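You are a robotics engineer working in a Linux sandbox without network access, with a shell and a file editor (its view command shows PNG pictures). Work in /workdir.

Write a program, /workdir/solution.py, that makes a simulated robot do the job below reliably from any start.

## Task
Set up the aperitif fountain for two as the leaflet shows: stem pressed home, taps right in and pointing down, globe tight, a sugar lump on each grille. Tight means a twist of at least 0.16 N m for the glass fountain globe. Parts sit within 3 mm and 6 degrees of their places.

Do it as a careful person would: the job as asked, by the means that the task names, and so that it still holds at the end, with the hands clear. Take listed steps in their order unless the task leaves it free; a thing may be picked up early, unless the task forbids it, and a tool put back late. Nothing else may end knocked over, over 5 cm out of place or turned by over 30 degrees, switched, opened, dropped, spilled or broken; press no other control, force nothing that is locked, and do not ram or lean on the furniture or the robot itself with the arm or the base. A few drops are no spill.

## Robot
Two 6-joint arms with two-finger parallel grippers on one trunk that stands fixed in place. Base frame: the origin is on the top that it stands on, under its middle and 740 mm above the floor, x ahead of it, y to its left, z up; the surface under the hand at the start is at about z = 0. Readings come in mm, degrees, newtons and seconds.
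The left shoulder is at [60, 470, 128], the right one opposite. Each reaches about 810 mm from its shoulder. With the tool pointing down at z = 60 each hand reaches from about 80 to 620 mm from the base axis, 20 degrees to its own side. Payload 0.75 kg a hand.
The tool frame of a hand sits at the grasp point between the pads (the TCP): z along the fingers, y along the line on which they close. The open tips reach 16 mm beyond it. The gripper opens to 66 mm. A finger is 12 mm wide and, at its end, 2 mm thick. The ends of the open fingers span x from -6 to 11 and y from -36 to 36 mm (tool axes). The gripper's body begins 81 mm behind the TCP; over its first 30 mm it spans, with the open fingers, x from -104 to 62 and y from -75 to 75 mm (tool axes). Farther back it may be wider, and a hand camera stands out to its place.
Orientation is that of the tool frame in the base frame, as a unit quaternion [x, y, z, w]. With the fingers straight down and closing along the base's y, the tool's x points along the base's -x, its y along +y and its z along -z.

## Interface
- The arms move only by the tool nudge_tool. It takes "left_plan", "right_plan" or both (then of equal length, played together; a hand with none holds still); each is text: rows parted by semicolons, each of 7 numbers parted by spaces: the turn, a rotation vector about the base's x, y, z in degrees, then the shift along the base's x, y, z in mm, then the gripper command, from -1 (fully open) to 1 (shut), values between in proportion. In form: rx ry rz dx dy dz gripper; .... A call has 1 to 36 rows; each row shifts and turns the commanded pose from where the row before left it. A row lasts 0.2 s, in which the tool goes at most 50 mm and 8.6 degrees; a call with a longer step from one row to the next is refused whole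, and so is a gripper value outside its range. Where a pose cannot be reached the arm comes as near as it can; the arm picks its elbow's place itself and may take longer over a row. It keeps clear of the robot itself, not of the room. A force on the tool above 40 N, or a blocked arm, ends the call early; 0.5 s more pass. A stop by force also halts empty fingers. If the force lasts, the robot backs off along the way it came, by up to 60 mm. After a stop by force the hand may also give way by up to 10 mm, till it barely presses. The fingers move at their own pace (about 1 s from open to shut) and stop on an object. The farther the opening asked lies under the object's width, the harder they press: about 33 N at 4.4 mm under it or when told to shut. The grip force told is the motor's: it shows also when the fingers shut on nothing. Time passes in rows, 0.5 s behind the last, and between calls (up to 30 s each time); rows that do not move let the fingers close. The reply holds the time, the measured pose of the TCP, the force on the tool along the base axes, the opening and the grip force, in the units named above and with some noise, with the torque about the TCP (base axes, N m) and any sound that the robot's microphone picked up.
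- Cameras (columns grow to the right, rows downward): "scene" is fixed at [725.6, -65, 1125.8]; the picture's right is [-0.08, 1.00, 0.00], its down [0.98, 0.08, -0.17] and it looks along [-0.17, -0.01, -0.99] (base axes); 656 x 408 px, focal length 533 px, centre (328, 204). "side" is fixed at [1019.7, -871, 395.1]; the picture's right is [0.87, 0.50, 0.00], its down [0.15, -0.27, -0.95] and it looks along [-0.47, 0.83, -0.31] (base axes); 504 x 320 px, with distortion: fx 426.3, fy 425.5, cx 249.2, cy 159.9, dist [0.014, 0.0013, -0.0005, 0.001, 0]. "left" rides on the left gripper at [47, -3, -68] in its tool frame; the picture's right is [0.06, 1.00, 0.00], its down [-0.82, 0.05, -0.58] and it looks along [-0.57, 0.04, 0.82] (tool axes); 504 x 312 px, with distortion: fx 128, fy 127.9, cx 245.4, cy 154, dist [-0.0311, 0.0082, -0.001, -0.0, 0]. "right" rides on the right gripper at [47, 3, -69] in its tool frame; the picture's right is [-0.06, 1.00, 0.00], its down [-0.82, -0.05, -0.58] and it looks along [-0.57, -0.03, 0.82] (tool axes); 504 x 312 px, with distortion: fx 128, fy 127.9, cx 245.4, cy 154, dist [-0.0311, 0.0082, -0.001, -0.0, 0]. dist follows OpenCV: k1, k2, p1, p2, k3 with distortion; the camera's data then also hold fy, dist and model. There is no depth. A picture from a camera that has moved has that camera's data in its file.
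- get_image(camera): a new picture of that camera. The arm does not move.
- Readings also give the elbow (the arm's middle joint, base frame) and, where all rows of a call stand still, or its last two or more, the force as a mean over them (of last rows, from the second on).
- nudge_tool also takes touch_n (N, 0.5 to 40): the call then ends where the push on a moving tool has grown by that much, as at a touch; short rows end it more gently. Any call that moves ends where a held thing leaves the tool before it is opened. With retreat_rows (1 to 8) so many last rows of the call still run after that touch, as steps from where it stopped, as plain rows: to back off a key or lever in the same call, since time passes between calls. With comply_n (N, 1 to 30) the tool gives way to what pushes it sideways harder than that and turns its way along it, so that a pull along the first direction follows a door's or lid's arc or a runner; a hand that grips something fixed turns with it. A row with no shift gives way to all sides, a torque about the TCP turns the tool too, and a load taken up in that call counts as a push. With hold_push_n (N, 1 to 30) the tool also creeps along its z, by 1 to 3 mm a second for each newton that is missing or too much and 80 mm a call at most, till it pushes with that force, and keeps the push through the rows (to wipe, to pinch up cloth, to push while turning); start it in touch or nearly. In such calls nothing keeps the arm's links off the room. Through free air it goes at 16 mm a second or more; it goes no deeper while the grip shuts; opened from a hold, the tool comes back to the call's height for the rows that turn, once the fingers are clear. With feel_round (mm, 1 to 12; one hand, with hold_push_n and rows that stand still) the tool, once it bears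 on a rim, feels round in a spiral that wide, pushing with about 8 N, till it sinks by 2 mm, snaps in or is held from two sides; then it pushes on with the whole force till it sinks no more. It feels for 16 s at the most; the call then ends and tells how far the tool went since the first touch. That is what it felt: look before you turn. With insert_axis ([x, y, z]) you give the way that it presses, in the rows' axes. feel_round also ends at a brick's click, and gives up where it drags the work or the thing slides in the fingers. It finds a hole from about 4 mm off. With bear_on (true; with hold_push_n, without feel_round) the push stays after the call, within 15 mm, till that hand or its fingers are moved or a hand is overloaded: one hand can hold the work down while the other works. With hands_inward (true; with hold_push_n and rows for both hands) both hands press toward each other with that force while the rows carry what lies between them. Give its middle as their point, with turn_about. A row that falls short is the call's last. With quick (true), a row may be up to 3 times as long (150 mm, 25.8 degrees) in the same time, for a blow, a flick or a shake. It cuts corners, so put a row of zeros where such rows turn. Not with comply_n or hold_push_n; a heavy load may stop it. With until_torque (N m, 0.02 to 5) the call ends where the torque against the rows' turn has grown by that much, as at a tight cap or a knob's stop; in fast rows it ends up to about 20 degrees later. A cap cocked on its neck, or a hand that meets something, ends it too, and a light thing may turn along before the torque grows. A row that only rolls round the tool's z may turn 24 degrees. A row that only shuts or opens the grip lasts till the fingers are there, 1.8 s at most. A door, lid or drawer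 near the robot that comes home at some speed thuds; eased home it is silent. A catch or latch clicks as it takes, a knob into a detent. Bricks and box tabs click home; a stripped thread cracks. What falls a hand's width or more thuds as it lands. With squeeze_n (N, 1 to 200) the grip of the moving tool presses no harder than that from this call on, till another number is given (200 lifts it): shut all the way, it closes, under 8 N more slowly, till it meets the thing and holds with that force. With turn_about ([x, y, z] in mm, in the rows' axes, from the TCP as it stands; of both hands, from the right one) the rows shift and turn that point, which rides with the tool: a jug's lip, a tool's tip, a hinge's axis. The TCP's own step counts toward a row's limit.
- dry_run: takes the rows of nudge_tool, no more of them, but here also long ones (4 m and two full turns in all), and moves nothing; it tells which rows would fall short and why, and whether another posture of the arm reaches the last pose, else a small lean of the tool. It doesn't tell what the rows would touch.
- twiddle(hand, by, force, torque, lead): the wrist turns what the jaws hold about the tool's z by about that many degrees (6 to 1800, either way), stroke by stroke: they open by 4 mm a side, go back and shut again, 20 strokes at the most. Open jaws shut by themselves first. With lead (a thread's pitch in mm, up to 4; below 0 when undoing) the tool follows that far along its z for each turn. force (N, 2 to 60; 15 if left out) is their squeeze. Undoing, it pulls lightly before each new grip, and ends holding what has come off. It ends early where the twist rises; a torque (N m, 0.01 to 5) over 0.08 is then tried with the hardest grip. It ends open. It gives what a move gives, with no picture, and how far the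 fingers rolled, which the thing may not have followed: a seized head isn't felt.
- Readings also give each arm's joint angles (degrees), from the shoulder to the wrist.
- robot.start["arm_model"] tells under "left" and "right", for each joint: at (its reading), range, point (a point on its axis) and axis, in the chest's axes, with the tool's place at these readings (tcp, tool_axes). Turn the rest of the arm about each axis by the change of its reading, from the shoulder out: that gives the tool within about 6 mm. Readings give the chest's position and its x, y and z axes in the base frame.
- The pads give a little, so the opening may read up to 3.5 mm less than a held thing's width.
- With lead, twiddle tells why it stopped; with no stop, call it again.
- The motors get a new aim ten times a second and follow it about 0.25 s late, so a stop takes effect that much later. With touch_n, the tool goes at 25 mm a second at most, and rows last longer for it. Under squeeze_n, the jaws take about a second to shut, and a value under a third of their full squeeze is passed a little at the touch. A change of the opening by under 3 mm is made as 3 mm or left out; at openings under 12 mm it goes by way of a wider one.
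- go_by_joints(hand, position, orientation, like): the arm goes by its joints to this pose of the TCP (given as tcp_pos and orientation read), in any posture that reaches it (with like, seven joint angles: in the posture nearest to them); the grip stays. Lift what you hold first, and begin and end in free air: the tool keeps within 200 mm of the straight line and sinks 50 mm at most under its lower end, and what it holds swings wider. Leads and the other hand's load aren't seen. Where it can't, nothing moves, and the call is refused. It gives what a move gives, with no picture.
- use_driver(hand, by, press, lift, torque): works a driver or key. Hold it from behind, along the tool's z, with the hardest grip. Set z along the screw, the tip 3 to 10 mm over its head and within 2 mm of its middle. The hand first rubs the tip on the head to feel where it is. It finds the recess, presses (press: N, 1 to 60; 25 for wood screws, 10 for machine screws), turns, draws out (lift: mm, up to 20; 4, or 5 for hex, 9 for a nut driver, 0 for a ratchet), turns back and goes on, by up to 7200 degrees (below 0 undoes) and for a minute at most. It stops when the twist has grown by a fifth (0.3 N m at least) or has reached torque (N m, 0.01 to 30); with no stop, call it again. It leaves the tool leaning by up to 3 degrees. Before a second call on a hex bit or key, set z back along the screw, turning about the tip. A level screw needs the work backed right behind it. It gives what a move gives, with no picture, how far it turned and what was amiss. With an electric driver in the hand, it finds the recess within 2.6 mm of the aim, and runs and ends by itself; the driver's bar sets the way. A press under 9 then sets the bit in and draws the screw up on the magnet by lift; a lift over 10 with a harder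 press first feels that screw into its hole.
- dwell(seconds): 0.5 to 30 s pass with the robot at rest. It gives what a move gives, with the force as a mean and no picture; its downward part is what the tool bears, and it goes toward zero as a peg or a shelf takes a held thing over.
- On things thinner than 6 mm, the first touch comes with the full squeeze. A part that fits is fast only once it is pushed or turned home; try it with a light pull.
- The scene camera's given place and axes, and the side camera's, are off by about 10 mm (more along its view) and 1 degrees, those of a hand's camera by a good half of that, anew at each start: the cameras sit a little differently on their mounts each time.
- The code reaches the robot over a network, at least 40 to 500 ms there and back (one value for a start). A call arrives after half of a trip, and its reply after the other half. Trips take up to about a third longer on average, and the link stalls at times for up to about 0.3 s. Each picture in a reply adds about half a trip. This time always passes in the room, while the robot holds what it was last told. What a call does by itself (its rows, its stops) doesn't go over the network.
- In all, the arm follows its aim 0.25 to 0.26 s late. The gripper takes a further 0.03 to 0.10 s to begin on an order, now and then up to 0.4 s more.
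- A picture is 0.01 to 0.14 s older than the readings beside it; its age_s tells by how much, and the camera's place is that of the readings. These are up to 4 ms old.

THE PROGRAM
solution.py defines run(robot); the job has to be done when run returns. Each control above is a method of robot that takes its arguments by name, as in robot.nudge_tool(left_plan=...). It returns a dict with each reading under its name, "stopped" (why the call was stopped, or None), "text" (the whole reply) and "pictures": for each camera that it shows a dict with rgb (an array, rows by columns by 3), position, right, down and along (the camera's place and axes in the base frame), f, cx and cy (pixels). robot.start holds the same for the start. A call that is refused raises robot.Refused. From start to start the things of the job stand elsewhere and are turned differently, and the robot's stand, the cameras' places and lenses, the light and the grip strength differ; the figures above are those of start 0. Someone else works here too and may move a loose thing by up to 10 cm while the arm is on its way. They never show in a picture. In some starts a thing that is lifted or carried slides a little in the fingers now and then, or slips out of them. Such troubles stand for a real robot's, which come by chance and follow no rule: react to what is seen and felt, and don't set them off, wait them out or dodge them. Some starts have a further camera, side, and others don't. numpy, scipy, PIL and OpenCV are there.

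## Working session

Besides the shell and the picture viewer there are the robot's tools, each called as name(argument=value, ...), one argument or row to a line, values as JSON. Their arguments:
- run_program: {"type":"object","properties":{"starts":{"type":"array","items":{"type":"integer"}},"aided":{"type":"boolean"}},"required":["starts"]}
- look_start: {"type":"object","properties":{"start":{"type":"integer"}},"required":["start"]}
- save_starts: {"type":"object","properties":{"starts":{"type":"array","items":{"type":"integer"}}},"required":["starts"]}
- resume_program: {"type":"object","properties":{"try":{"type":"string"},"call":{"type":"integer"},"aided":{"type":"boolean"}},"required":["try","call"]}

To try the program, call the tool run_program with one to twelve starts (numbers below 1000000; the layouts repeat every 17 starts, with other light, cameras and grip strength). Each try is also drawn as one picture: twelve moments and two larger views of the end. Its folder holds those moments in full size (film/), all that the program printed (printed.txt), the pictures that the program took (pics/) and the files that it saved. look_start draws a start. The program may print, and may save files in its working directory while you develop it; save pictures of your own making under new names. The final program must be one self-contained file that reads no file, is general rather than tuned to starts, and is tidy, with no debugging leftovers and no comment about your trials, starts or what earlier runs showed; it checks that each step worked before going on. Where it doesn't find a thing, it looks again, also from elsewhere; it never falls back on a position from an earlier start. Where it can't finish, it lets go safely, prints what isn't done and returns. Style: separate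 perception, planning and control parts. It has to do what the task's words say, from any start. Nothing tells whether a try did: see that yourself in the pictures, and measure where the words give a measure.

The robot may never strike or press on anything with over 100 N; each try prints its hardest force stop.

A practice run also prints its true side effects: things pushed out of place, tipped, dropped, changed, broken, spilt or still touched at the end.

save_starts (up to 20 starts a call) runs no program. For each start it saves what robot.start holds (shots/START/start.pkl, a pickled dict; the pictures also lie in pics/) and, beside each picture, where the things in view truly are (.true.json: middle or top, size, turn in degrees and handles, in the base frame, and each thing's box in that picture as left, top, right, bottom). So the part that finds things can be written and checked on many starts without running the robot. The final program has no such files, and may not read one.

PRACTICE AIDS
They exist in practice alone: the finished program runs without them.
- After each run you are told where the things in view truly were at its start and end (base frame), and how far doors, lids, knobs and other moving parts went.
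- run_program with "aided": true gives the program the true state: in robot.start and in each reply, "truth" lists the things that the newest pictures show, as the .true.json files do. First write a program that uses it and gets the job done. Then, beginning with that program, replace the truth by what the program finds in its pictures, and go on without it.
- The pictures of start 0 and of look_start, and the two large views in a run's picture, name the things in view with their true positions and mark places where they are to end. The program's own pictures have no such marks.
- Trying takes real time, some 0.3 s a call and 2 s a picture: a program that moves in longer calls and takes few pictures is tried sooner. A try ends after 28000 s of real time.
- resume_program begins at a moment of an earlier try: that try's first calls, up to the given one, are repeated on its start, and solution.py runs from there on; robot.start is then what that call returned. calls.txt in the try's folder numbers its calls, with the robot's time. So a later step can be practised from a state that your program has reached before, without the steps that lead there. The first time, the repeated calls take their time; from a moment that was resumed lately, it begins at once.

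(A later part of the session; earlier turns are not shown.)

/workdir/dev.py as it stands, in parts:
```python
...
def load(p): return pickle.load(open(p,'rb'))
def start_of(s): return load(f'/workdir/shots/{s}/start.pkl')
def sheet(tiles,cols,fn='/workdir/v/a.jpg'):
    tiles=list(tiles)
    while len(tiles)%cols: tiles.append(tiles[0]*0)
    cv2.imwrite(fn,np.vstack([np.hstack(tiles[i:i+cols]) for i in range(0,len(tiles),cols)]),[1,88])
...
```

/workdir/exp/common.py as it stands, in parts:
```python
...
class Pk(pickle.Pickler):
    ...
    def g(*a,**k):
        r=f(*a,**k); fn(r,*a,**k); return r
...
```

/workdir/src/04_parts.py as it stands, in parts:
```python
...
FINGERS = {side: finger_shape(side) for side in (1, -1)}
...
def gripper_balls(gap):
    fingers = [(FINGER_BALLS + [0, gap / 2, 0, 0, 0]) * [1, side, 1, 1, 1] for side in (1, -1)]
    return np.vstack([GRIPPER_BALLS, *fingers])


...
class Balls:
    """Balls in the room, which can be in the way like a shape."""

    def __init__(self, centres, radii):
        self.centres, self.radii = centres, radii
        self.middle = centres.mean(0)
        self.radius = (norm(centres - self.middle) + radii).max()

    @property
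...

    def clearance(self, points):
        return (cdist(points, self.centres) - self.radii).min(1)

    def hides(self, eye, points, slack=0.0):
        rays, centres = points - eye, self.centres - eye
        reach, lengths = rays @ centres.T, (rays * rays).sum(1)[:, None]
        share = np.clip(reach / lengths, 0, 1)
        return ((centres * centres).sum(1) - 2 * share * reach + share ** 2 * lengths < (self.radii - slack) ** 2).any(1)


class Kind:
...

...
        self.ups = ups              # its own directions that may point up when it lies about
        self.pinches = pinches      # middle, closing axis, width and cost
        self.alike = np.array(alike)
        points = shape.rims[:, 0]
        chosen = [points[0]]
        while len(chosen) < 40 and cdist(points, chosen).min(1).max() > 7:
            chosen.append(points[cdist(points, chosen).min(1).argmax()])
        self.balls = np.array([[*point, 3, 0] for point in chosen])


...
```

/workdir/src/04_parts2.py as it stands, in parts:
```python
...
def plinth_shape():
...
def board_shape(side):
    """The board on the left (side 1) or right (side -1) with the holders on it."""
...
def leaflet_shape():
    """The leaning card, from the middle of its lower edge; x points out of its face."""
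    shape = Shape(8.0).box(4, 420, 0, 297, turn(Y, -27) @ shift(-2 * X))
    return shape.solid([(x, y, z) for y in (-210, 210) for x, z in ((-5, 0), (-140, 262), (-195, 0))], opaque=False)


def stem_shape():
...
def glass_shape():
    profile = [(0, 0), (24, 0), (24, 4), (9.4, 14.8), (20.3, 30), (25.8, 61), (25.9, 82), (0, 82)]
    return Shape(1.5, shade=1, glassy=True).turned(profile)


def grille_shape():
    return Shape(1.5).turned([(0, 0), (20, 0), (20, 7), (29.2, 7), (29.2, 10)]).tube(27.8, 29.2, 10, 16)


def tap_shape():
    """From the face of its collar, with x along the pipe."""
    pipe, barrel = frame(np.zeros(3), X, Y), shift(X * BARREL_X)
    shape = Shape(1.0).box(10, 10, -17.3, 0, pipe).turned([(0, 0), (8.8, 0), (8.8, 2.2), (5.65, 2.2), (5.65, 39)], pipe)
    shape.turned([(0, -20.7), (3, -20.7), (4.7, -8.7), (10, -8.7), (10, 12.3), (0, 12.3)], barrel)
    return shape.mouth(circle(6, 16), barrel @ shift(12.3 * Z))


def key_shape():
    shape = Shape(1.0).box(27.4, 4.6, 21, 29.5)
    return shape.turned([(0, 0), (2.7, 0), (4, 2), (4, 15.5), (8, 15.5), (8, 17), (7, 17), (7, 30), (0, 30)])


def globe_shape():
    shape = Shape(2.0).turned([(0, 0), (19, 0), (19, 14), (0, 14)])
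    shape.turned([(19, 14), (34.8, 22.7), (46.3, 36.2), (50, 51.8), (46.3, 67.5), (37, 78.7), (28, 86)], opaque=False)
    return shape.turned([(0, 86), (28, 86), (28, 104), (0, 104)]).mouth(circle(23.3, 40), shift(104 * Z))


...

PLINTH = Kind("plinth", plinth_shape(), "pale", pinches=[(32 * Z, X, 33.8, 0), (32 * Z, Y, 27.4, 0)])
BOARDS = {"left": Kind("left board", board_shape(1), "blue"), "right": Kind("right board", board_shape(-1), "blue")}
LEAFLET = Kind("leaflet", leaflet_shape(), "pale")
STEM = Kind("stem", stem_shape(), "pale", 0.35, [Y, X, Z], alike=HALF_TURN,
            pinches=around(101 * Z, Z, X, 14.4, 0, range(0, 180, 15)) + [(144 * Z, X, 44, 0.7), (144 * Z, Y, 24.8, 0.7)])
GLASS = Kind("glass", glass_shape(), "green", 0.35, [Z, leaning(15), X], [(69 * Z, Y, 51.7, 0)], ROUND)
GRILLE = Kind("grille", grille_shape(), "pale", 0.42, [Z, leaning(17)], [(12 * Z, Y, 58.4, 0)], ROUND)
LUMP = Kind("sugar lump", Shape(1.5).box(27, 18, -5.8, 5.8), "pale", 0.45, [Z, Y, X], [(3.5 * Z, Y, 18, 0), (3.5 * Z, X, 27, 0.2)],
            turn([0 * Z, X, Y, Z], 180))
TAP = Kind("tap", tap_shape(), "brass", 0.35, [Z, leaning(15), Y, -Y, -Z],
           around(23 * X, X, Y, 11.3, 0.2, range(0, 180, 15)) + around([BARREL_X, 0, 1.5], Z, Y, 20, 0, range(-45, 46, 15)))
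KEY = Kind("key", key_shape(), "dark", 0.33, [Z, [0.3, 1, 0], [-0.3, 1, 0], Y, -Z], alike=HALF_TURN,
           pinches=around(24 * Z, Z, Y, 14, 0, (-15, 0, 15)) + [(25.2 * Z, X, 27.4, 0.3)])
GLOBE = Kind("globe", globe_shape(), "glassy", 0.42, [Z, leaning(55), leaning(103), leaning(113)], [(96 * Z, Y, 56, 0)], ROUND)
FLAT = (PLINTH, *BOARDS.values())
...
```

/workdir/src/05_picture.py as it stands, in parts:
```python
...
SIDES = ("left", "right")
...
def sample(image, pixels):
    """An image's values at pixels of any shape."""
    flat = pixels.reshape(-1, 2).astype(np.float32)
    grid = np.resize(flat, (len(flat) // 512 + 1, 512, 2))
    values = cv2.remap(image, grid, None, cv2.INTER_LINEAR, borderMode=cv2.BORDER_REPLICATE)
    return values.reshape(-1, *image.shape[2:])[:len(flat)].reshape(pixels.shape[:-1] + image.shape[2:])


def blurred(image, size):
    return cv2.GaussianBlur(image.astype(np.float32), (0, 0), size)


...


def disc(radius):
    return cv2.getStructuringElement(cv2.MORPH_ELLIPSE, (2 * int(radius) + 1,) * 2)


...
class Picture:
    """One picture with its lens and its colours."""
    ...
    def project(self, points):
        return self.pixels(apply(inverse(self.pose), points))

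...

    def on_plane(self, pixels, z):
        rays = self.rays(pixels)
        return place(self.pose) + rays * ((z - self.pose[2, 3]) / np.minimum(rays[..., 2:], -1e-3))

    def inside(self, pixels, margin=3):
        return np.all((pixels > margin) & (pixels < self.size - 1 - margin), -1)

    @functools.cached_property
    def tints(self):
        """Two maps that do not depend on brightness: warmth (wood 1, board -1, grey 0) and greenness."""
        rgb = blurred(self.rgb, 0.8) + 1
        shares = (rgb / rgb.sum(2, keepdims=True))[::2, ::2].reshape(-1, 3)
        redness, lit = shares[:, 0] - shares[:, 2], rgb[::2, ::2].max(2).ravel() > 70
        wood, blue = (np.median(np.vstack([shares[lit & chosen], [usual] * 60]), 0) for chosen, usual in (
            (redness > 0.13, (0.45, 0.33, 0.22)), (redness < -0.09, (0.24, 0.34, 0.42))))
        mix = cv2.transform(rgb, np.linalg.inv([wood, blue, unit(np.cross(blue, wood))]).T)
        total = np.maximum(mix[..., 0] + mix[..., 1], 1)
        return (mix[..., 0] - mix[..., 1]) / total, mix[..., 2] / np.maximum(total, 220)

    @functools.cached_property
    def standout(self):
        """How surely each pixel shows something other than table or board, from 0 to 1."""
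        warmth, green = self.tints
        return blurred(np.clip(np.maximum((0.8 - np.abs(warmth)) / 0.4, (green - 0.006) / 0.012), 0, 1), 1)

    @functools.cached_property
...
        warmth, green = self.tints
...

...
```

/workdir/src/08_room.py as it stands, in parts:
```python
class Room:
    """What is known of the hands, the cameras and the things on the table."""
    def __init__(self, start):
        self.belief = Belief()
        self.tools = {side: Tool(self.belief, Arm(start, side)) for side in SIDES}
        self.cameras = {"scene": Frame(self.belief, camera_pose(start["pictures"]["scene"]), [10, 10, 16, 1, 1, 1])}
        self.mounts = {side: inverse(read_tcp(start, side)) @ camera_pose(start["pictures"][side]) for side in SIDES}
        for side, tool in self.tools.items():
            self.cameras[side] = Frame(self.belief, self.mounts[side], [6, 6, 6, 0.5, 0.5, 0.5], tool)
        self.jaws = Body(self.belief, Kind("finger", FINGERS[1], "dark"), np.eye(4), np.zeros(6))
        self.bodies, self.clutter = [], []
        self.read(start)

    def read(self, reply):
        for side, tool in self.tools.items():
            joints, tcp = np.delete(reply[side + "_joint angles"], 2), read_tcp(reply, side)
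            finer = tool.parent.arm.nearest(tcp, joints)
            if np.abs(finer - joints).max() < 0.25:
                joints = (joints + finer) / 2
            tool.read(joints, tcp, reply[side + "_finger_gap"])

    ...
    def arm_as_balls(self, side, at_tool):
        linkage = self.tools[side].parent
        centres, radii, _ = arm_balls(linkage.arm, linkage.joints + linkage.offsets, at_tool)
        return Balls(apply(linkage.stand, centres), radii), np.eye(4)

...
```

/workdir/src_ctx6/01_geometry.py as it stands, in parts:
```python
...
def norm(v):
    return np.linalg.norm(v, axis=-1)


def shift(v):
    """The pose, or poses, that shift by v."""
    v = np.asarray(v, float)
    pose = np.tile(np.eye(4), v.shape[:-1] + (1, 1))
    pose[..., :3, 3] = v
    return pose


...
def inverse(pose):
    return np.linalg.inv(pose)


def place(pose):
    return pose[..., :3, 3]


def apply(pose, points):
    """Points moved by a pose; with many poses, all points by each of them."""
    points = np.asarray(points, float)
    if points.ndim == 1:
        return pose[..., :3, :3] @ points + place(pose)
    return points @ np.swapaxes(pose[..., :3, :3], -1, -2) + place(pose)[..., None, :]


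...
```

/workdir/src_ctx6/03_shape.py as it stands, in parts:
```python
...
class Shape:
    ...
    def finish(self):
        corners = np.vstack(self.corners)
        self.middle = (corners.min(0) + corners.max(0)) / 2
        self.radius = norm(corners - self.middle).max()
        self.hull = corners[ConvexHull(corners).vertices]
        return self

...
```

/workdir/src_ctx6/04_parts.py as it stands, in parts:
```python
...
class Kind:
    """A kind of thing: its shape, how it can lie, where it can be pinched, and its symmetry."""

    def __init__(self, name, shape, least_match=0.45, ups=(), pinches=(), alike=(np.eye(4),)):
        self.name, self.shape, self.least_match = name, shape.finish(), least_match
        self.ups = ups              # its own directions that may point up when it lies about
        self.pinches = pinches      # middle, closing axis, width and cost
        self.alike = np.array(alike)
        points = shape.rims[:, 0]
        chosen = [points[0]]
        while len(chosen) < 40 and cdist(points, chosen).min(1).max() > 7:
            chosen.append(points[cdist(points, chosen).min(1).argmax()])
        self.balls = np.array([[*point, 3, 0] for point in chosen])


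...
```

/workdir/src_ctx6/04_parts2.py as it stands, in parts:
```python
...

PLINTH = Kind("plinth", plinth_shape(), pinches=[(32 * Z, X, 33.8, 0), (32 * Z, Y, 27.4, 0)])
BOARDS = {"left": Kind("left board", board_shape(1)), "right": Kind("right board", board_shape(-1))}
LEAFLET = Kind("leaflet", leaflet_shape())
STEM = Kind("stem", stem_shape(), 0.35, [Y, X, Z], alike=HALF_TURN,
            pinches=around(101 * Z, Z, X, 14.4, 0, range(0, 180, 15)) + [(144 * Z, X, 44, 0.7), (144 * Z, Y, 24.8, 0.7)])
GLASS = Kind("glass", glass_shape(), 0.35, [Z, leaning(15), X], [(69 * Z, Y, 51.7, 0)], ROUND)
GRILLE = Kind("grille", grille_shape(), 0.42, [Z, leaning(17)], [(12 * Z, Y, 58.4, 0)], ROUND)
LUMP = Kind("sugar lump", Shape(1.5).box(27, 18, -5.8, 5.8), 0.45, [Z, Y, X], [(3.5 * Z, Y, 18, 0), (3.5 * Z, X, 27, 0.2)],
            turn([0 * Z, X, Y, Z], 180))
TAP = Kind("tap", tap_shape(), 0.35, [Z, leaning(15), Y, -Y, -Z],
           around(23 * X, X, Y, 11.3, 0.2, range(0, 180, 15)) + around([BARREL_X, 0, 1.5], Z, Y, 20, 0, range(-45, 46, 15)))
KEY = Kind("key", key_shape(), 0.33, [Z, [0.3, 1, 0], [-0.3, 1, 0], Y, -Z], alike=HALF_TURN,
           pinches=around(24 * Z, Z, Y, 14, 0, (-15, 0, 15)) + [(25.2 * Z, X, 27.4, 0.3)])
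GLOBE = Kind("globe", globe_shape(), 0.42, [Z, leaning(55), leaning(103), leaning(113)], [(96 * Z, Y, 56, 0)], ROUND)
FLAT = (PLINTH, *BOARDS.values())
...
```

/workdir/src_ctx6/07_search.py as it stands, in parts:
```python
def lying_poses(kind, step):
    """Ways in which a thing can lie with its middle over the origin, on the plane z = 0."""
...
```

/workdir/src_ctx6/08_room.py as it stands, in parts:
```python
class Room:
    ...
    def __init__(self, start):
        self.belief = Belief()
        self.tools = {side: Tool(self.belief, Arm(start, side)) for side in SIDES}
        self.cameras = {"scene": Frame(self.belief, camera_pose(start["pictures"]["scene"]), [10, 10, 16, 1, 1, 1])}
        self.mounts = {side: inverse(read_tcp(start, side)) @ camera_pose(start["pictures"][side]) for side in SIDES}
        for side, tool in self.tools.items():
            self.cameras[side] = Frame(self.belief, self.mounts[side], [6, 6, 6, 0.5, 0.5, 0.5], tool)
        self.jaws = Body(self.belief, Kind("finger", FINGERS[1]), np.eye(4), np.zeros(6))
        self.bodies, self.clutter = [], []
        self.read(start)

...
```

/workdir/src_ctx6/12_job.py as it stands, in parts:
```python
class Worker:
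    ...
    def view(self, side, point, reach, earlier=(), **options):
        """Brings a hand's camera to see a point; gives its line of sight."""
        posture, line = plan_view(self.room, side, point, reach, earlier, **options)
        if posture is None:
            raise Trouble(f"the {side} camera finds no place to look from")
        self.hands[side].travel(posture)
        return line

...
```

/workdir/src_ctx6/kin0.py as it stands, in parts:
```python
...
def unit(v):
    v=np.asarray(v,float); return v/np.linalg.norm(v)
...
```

View /workdir/v/a.jpg

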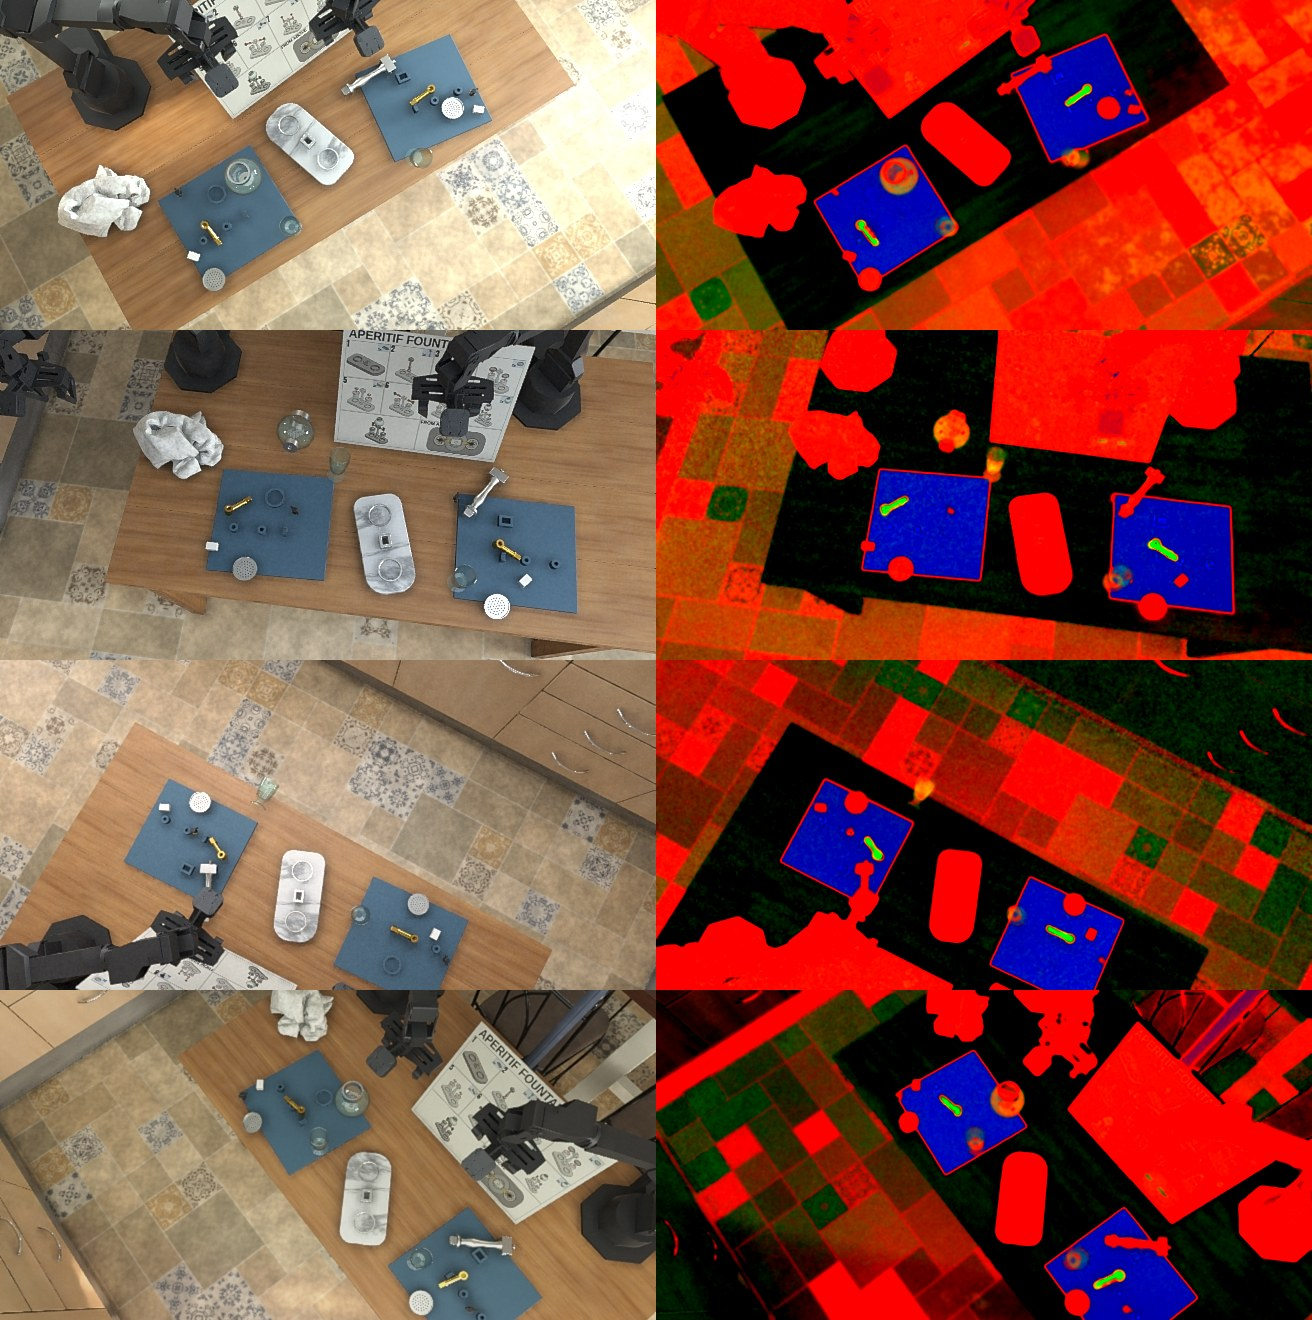

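```bash
cd /workdir; cp -r src src_ctx6; python3 - <<'E'
import re
def sub(fn,a,b,n=1):
    s=open(fn).read(); assert a in s,(fn,a); open(fn,'w').write(s.replace(a,b,n))
sub('src/04_parts.py','''    """A kind of thing: its shape, how it can lie, where it can be pinched, and its symmetry."""

    def __init__(self, name, shape, least_match=0.45, ups=(), pinches=(), alike=(np.eye(4),)):
        self.name, self.shape, self.least_match = name, shape.finish(), least_match
''','''    """A kind of thing: its shape and colour, how it can lie, where it can be pinched, and its symmetry."""

    def __init__(self, name, shape, colour, least_match=0.45, ups=(Z,), pinches=(), alike=(np.eye(4),)):
        self.name, self.shape, self.colour, self.least_match = name, shape.finish(), colour, least_match
''')
f='src/04_parts2.py'
sub(f,'plinth_shape(), pinches','plinth_shape(), "pale", pinches')
sub(f,'board_shape(1))','board_shape(1), "blue")'); sub(f,'board_shape(-1))','board_shape(-1), "blue")')
sub(f,'"leaflet", leaflet_shape())','"leaflet", leaflet_shape(), "pale")')
sub(f,'stem_shape(), 0.35','stem_shape(), "pale", 0.35'); sub(f,'glass_shape(), 0.35','glass_shape(), "green", 0.35')
sub(f,'grille_shape(), 0.42','grille_shape(), "pale", 0.42'); sub(f,'5.8), 0.45','5.8), "pale", 0.45')
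sub(f,'tap_shape(), 0.35','tap_shape(), "brass", 0.35'); sub(f,'key_shape(), 0.33','key_shape(), "dark", 0.33')
sub(f,'globe_shape(), 0.42','globe_shape(), "glassy", 0.42')
sub('src/08_room.py','Kind("finger", FINGERS[1])','Kind("finger", FINGERS[1], "dark")')
sub('src/05_picture.py','''    @functools.cached_property
    def colours(self):''','''    @functools.cached_property
    def hues(self):
        """How surely each pixel has each of the colours of the things, from 0 to 1."""
        warmth, green = self.tints
        grey = ramp(np.abs(warmth), 0.75, 0.45)
        plain = (1 - grey) * ramp(green, 0.012, 0.006)
        value = blurred(self.rgb.max(2), 0.6)
        value /= np.median(np.append(value[plain > 0.9], [150] * 99))
        brass = ramp(green, 0.045, 0.07)
        tinted = ramp(green, 0.005, 0.013) * (1 - cv2.dilate(brass, disc(3)))
        pale = cv2.morphologyEx(grey * ramp(value, 0.45, 0.65), cv2.MORPH_OPEN, np.ones((3, 3)))
        return {"plain": plain, "blue": ramp(-warmth, 0.3, 0.7), "brass": brass, "green": tinted,
                "glassy": np.maximum(tinted, 0.7 * pale), "pale": pale * (1 - tinted),
                "dark": ramp(value, 0.55, 0.38) * ramp(np.abs(warmth), 0.85, 0.55)}

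    def covered(self, things, margin):
        """Which pixels some shapes at their poses cover."""
        mask = np.zeros(self.rgb.shape[:2], np.uint8)
        for shape, pose in things:
            for corners in shape.corners:
                points = apply(inverse(self.pose) @ pose, corners)
                if points[:, 2].min() > 5:
                    cv2.fillConvexPoly(mask, cv2.convexHull(self.pixels(points).round().astype(np.int32)), 1)
        return cv2.dilate(mask, disc(margin)) > 0

    @functools.cached_property
    def colours(self):''')
sub('src/05_picture.py','''def disc(radius):''','''def ramp(values, zero, one):
    return np.clip((values - zero) / (one - zero), 0, 1)


def disc(radius):''')
sub('src/04_parts.py','''    def clearance(self, points):
        return (cdist(points''','''    @property
    def corners(self):
        spokes = unit([p for p in itertools.product((-1, 0, 1), repeat=3) if any(p)])
        return self.centres[:, None] + self.radii[:, None, None] * spokes

    def clearance(self, points):
        return (cdist(points''')
E
cat > src/07_search2.py <<'E'


CELL = 3.0
GRID = np.stack(np.meshgrid(np.arange(-90, 810, CELL), np.arange(-720, 720, CELL), 0, indexing="ij"), -1)[:, :, 0]


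def from_above(picture, image, height):
    """An image in a picture's pixels as seen from straight above, at some height; zero out of view."""
    pixels = picture.project(GRID + height * Z)
    return sample(image.astype(np.float32), pixels) * picture.inside(pixels, 1)


def stencil(shape, pose, line):
    """A filter that responds to a shape's outline as seen along a line, and not to what is round it."""
    halo = 2 + int(shape.radius / 40)
    half = int(shape.radius * norm(line / line[2]) / CELL) + halo + 2
    inside = np.zeros((2 * half + 1,) * 2, np.uint8)
    for corners in shape.corners:
        points = (corners - shape.middle) @ pose[:3, :3].T
        cells = (points - points[:, 2:] * line / line[2])[:, 1::-1] / CELL + half
        cv2.fillConvexPoly(inside, cv2.convexHull((cells * 16).round().astype(np.int32)), 1, shift=4)
    ring = cv2.dilate(inside, disc(halo + 1)) - cv2.dilate(inside, disc(1))
    return (inside / inside.sum() - ring / ring.sum()).astype(np.float32) / 2


def likely_poses(kind, picture, evidence, allowed, line=-Z):
    """The few places where a thing's outline best fits evidence from -1 to 1, as scores and poses."""
    poses = lying_poses(kind, min(15, 400 / kind.shape.radius))
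    heights = [round(apply(pose, kind.shape.middle)[2]) + 4 for pose in poses]
    charts = {height: from_above(picture, evidence, height) for height in set(heights)}
    best, which = np.zeros(allowed.shape, np.float32), np.zeros(allowed.shape, int)
    for i, (pose, height) in enumerate(zip(poses, heights)):
        scores = cv2.filter2D(charts[height], -1, stencil(kind.shape, pose, line), borderType=cv2.BORDER_CONSTANT)
        which[scores > best] = i
        best = np.maximum(best, scores)
    best *= allowed
    found = []
    while len(found) < 4 and best.max() > 0.1:
        cell = np.unravel_index(best.argmax(), best.shape)
        found.append((best[cell], shift(GRID[cell]) @ poses[which[cell]]))
        best[norm(GRID - GRID[cell]) < kind.shape.radius + 8] = 0
    return found
E
cat > d2.py <<'E'
exec(open('/workdir/dev.py').read())
def truth(s):
    th={}
    for c in ['scene','side','left','right']:
        try: d=json.load(open(f'/workdir/shots/{s}/pics/000_{c}.true.json'))
        except: continue
        for t in d['things']:
            if 'size' in t: th[(t['name'],str(t.get('centre')))]=t
    return list(th.values())
if __name__=='__main__':
  for s in eval(sys.argv[1]):
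    st=start_of(s); room=Room(st); P=Picture('scene',st['pictures']['scene']); T=truth(s); t0=time.time()
    arms=[room.arm_as_balls(k,gripper_balls(66)) for k in SIDES]; hid=P.covered(arms,4)
    plain=from_above(P,2*P.hues['plain']-1,0)[:,40:-40].mean(1); front=GRID[np.cumsum(plain*(GRID[:,0,0]>450)).argmax(),0,0]
    out=[]; known=[]
    for kind,word,n in ((PLINTH,'plinth',1),(BOARDS['left'],'board',2),(LEAFLET,'leaflet',1),(GLOBE,'globe',1),(STEM,'stem',1),(GRILLE,'grille',2),(GLASS,'glass',2),(TAP,'tap',2),(LUMP,'lump',2),(KEY,'key',2)):
        ev=np.where(hid,0,np.where(P.covered(known,1),-1,2*P.hues[kind.colour]-1))
        line=np.array([200,0,130])-place(P.pose) if kind is LEAFLET else -Z
        c=likely_poses(kind,P,ev,(GRID[...,0]<front+10)&(GRID[...,0]>(0 if kind is LEAFLET else 200)),line)
        tt=[t for t in T if (t['name'].startswith('board') if word=='board' else t['name'].endswith(word) and not t['name'].startswith('board'))]
        d=[min([norm((apply(p,kind.shape.middle)-t['centre'])[:2]) for t in tt],default=999) for _,p in c]
        out.append(word[:4]+' '+' '.join(('%d' if x<55 else '(%d)')%(100*sc) for (sc,_),x in list(zip(c,d))[:n+1]))
        if word!='board': known+=[(kind.shape,p) for (_,p),x in zip(c,d) if x<55]
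    print(s,front,'|'.join(out),'%.0fs'%(time.time()-t0),flush=True)
E
python3 d2.py "range(0,34)"
```

```text
0 699.0 plin 97 (50)|boar 83 81 (19)|leaf 42 (33)|glob (32) (32)|stem 86 (73)|gril 92 69 (50)|glas 53 46 (34)|tap (24) (24) (23)|lump 94 64 (63)|key 59 (39) 37 16s
1 705.0 plin 97 (59)|boar 82 78 (14)|leaf 35 (32)|glob 74 (33)|stem 91 (70)|gril 96 96 (50)|glas 73 63 (47)|tap (24) (23) (23)|lump 91 75 (71)|key 57 (37) (32) 13s
2 720.0 plin 87 (62)|boar (88) 85 (22)|leaf 49 (32)|glob 76 (40)|stem 92 (66)|gril 94 91 (47)|glas 76 59 (43)|tap (23) (23) (21)|lump 96 84 (74)|key 65 (36) (25) 13s
3 702.0 plin 96 (50)|boar (88) 84 (16)|leaf 49 (27)|glob 72 (33)|stem 91 (66)|gril 96 86 (48)|glas 41 40 (27)|tap (22) (20) (20)|lump 93 78 (74)|key 35 (25) (22) 12s
4 690.0 plin 96 (59)|boar (87) 83 (18)|leaf 48 (26)|glob 75 (33)|stem 88 (72)|gril 93 92 (51)|glas 65 62 (37)|tap (24) (24) (22)|lump 88 72 (67)|key 56 47 (28) 13s
5 729.0 plin 97 (53)|boar (87) 87|leaf 51 (34)|glob 73 (41)|stem 89 (68)|gril 96 74 (50)|glas 74 53 (44)|tap (23) 18|lump 94 90 (71)|key 54 47 (34) 12s
6 711.0 plin 91 (51)|boar (89) 86 (15)|leaf 68 (36)|glob 71 (33)|stem 91 (74)|gril 97 80 (50)|glas 61 56 (40)|tap (23) (23) (21)|lump 92 88 (71)|key 51 42 (38) 12s
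7 705.0 plin 97 (58)|boar 86 83 (22)|leaf 47 (33)|glob (36) (33)|stem 84 (70)|gril 96 84 (50)|glas 73 55 (44)|tap (23) (23) (23)|lump 90 87 (56)|key 40 32 (26) 13s
8 726.0 plin 97 (58)|boar 86 81 (16)|leaf 42 (27)|glob 75 (32)|stem 88 (69)|gril 98 85 (48)|glas 71 63 (35)|tap 25 (23) (22)|lump 89 84 (81)|key 71 (52) 38 16s
9 714.0 plin 94 (49)|boar 85 (80) (12)|leaf 69 (33)|glob 65 (32)|stem 92 (81)|gril 95 90 (44)|glas 52 36 (35)|tap (24) (20) (15)|lump 91 (73) 72|key 48 (30) (21) 15s
10 741.0 plin 96 (66)|boar 81 80 (18)|leaf 60 (29)|glob 74 (34)|stem 82 (77)|gril 98 94 (50)|glas 59 (40) 37|tap (23) (23) (23)|lump 92 89 (76)|key 57 (55) (47) 13s
11 717.0 plin 97 (49)|boar 87 76 (17)|leaf 55 (34)|glob (34) (33)|stem (84) (72)|gril 93 76 (65)|glas 82 (55) 42|tap (25) (24) (23)|lump 94 86 (71)|key 53 28 (27) 12s
12 729.0 plin 98 (52)|boar 84 82 (14)|leaf 52 (28)|glob 69 (35)|stem 84 (74)|gril 97 91 (48)|glas 62 37 (31)|tap (23) (23) (21)|lump 98 95 (78)|key 64 (35) (29) 17s
13 699.0 plin 87 (54)|boar 83 71 (17)|leaf 42 (37)|glob 43 (35)|stem 90 (74)|gril 95 (48) 45|glas 45 32 (30)|tap (25) (24) (23)|lump 93 (69) (65)|key (38) (36) (28) 16s
14 702.0 plin 95 (47)|boar 83 83 (19)|leaf (44) (25)|glob 70 (33)|stem 91 (70)|gril 93 92 (45)|glas 49 47 (44)|tap (22) (22) (22)|lump 86 80 (56)|key 77 (39) 36 20s
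15 702.0 plin 95 (52)|boar 85 81 (18)|leaf 43 (30)|glob 65 (32)|stem 89 (74)|gril 97 96 (48)|glas 62 41 (28)|tap (21) (20) (20)|lump 93 87 (77)|key 58 38 (36) 14s
16 726.0 plin 97 (50)|boar 81 (78) (21)|leaf 65 (35)|glob 68 (43)|stem 86 (71)|gril 91 87 (50)|glas 75 (38) (33)|tap (24) (23) (20)|lump 86 (78) 76|key 52 35 (31) 16s
17 738.0 plin 95 (51)|boar 81 76 (22)|leaf 39 (33)|glob 56 (33)|stem 86 (78)|gril 93 91 (50)|glas 58 51 (38)|tap (24) (23) (21)|lump 89 75 (66)|key (59) (59) 56 13s
18 735.0 plin 98 (55)|boar 80 77 (18)|leaf 48 (32)|glob 69 (33)|stem 91 (68)|gril 96 96 (51)|glas 53 43 (31)|tap (24) (24) (20)|lump 90 81 (72)|key 55 (42) 36 13s
19 741.0 plin 96 (51)|boar (84) 83 (12)|leaf 53 (35)|glob 72 (45)|stem 89 (76)|gril 98 92 (50)|glas 81 58 (40)|tap (22) 20 (18)|lump 97 88 (77)|key 43 (32) (29) 14s
20 684.0 plin 74 (47)|boar 85 81 (28)|leaf (44) (31)|glob 40 (35)|stem 87 (67)|gril 93 82 (44)|glas (39) (39) (33)|tap (24) (24) (22)|lump 85 79 (59)|key (28) (26) (23) 15s
21 744.0 plin 97 (46)|boar 83 81 (23)|leaf 56 (28)|glob 44 (35)|stem 90 (78)|gril 97 95 (53)|glas 52 47 (42)|tap (23) (22) (22)|lump 91 86 (76)|key 65 44 (28) 16s
22 738.0 plin 98 (49)|boar 88 83 (24)|leaf 44 (23)|glob (33) (33)|stem 89 (79)|gril 97 93 (50)|glas 50 47 (38)|tap 29 (24) (24)|lump 93 84 (75)|key (61) (53) (52) 17s
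23 708.0 plin 98 (45)|boar 86 (83) (15)|leaf 44 (27)|glob 44 (33)|stem 93 (73)|gril 97 87 (46)|glas 40 40 (32)|tap (24) (24) (23)|lump 94 87 (81)|key 39 (35) (33) 15s
24 774.0 plin 96 (66)|boar 81 79 (19)|leaf 50 (32)|glob (34) (33)|stem 84 (73)|gril 95 93 (51)|glas 46 37 (30)|tap (24) (23) (22)|lump 93 87 (79)|key 53 51 (29) 13s
25 690.0 plin 97 (59)|boar 78 77 (16)|leaf 52 (32)|glob 62 (32)|stem 73 (71)|gril 96 91 (50)|glas 63 30 (28)|tap 30 (25) (23)|lump 93 83 (69)|key 70 34 (27) 12s
26 720.0 plin 97 (49)|boar 79 78 (24)|leaf 54 (21)|glob (42) (38)|stem 84 (69)|gril 97 94 (48)|glas (59) (50) (44)|tap (23) (23) (22)|lump 89 89 (72)|key 41 (27) (24) 16s
27 711.0 plin 98 (56)|boar (88) 83 (15)|leaf 43 (31)|glob 57 (31)|stem 88 (73)|gril 96 82 (50)|glas 67 45 (35)|tap 37 28 (26)|lump 95 90 (62)|key 46 (27) (24) 15s
28 708.0 plin 96 (56)|boar (85) 84 (19)|leaf 57 (32)|glob 72 (32)|stem (83) (81)|gril 92 88 (56)|glas 80 (43) 36|tap (22) (21) (20)|lump 92 92 (77)|key 51 (28) (24) 16s
29 720.0 plin 95 (54)|boar 86 (84) (21)|leaf 60 (30)|glob 52 (39)|stem 86 (66)|gril 97 89 (47)|glas 66 51 (39)|tap (25) (21) (20)|lump 96 93 (65)|key 50 (35) (28) 17s
30 711.0 plin 98 (54)|boar 84 77 (17)|leaf 60 (27)|glob 56 (33)|stem 86 (73)|gril 95 81 (50)|glas 58 39 (34)|tap (25) (23) (23)|lump 90 85 (65)|key 53 40 (28) 15s
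31 741.0 plin 98 (53)|boar 83 82 (18)|leaf 50 (33)|glob 70 (32)|stem 92 (77)|gril 96 93 (49)|glas 57 42 (35)|tap (23) (21) (20)|lump 89 (79) 73|key 40 (39) (37) 15s
32 729.0 plin 92 (52)|boar 84 (84) (17)|leaf 64 (33)|glob 65 (32)|stem 85 (78)|gril 98 95 (49)|glas 64 34 (30)|tap (23) (22) (20)|lump 94 83 (77)|key 40 35 (25) 16s
33 744.0 plin 98 (56)|boar (83) 78 (23)|leaf 85 (32)|glob 66 (38)|stem 87 (72)|gril 91 88 (49)|glas 74 34 (31)|tap 49 (24) (23)|lump 84 82 (81)|key (53) (45) (44) 14s
```

```bash
cd /workdir; cat > d1.py <<'E'
exec(open('/workdir/dev.py').read())
tiles=[]
for s in map(int,sys.argv[1:]):
    P=Picture('scene',start_of(s)['pictures']['scene']); w,g=P.tints; H=P.hues
    def top(im): return from_above(P,im,15)[90:285,30:-30]
    a=np.dstack([top(P.rgb[...,i]) for i in (2,1,0)])
    b=np.dstack([top(H['pale'])*255,top(np.clip(g/0.05,0,1))*255,top(H['dark'])*255])
    tiles+=[cv2.resize(x.astype(np.uint8),None,fx=1.9,fy=1.9,interpolation=cv2.INTER_CUBIC) for x in (a,b)]
    d=json.load(open(f'shots/{s}/pics/000_scene.true.json'))
    for t in d['things']:
        if t['name'].endswith(('tap','key','glass')) and 'box' in t:
            l,u,r,bt=map(int,t['box']); G=g[u:bt+1,l:r+1]; V=P.rgb[u:bt+1,l:r+1].max(2)
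            print(s,t['name'][-5:],'green pct',np.percentile(G,[50,75,90,99]).round(3)*1000,'val',np.percentile(V,[3,15,50]))
sheet(tiles,2)
E
python3 d1.py 13 20 22 26
```

```text
13 glass green pct [ 3.  8. 12. 18.] val [124. 151. 172.]
13 n tap green pct [ 6. 30. 44. 55.] val [ 60.04 101.1  140.  ]
13 p key green pct [-3. -2. -1.  1.] val [ 67.49  95.1  139.5 ]
13 glass green pct [ 4.  8. 10. 12.] val [128.  147.  179.5]
13 n tap green pct [ 1.  9. 15. 32.] val [ 80.97 134.85 178.  ]
13 p key green pct [-3. -1.  1.  3.] val [ 57.02 107.05 140.  ]
20 glass green pct [ 4.  8. 10. 12.] val [ 97.79 116.   133.  ]
20 n tap green pct [13. 26. 33. 41.] val [ 63.  83. 117.]
20 p key green pct [-0.  9. 19. 28.] val [ 55.   91.1 144. ]
20 glass green pct [ 2.  6.  8. 12.] val [106.84 117.   148.  ]
20 n tap green pct [ 0. 15. 32. 49.] val [ 80.13 111.   145.  ]
20 p key green pct [-0.  4. 18. 31.] val [ 67.65  97.25 136.  ]
22 glass green pct [ 4.  8. 14. 25.] val [104.47 122.   135.5 ]
22 n tap green pct [19. 38. 46. 54.] val [ 53.13  67.65 101.  ]
22 p key green pct [-2.  1.  3.  6.] val [52.47 66.45 91.  ]
22 glass green pct [ 4. 10. 13. 16.] val [102. 114. 140.]
22 n tap green pct [ 1. 41. 54. 67.] val [ 50.43  73.   114.5 ]
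22 p key green pct [-5. -2.  0.  1.] val [48.91 61.   79.  ]
26 glass green pct [ 3.  7. 10. 13.] val [104.98 119.   141.  ]
26 n tap green pct [12. 28. 40. 53.] val [ 70.26  90.3  117.  ]
26 p key green pct [-10.  -8.  -7.  -6.] val [ 64.7  80.7 151. ]
26 glass green pct [ 3.  8. 10. 15.] val [120.4 160.  200. ]
26 n tap green pct [ 1. 29. 47. 61.] val [ 86.25 110.   135.  ]
26 p key green pct [-1.  0.  2.  3.] val [ 49.08  86.9  131.5 ]
```

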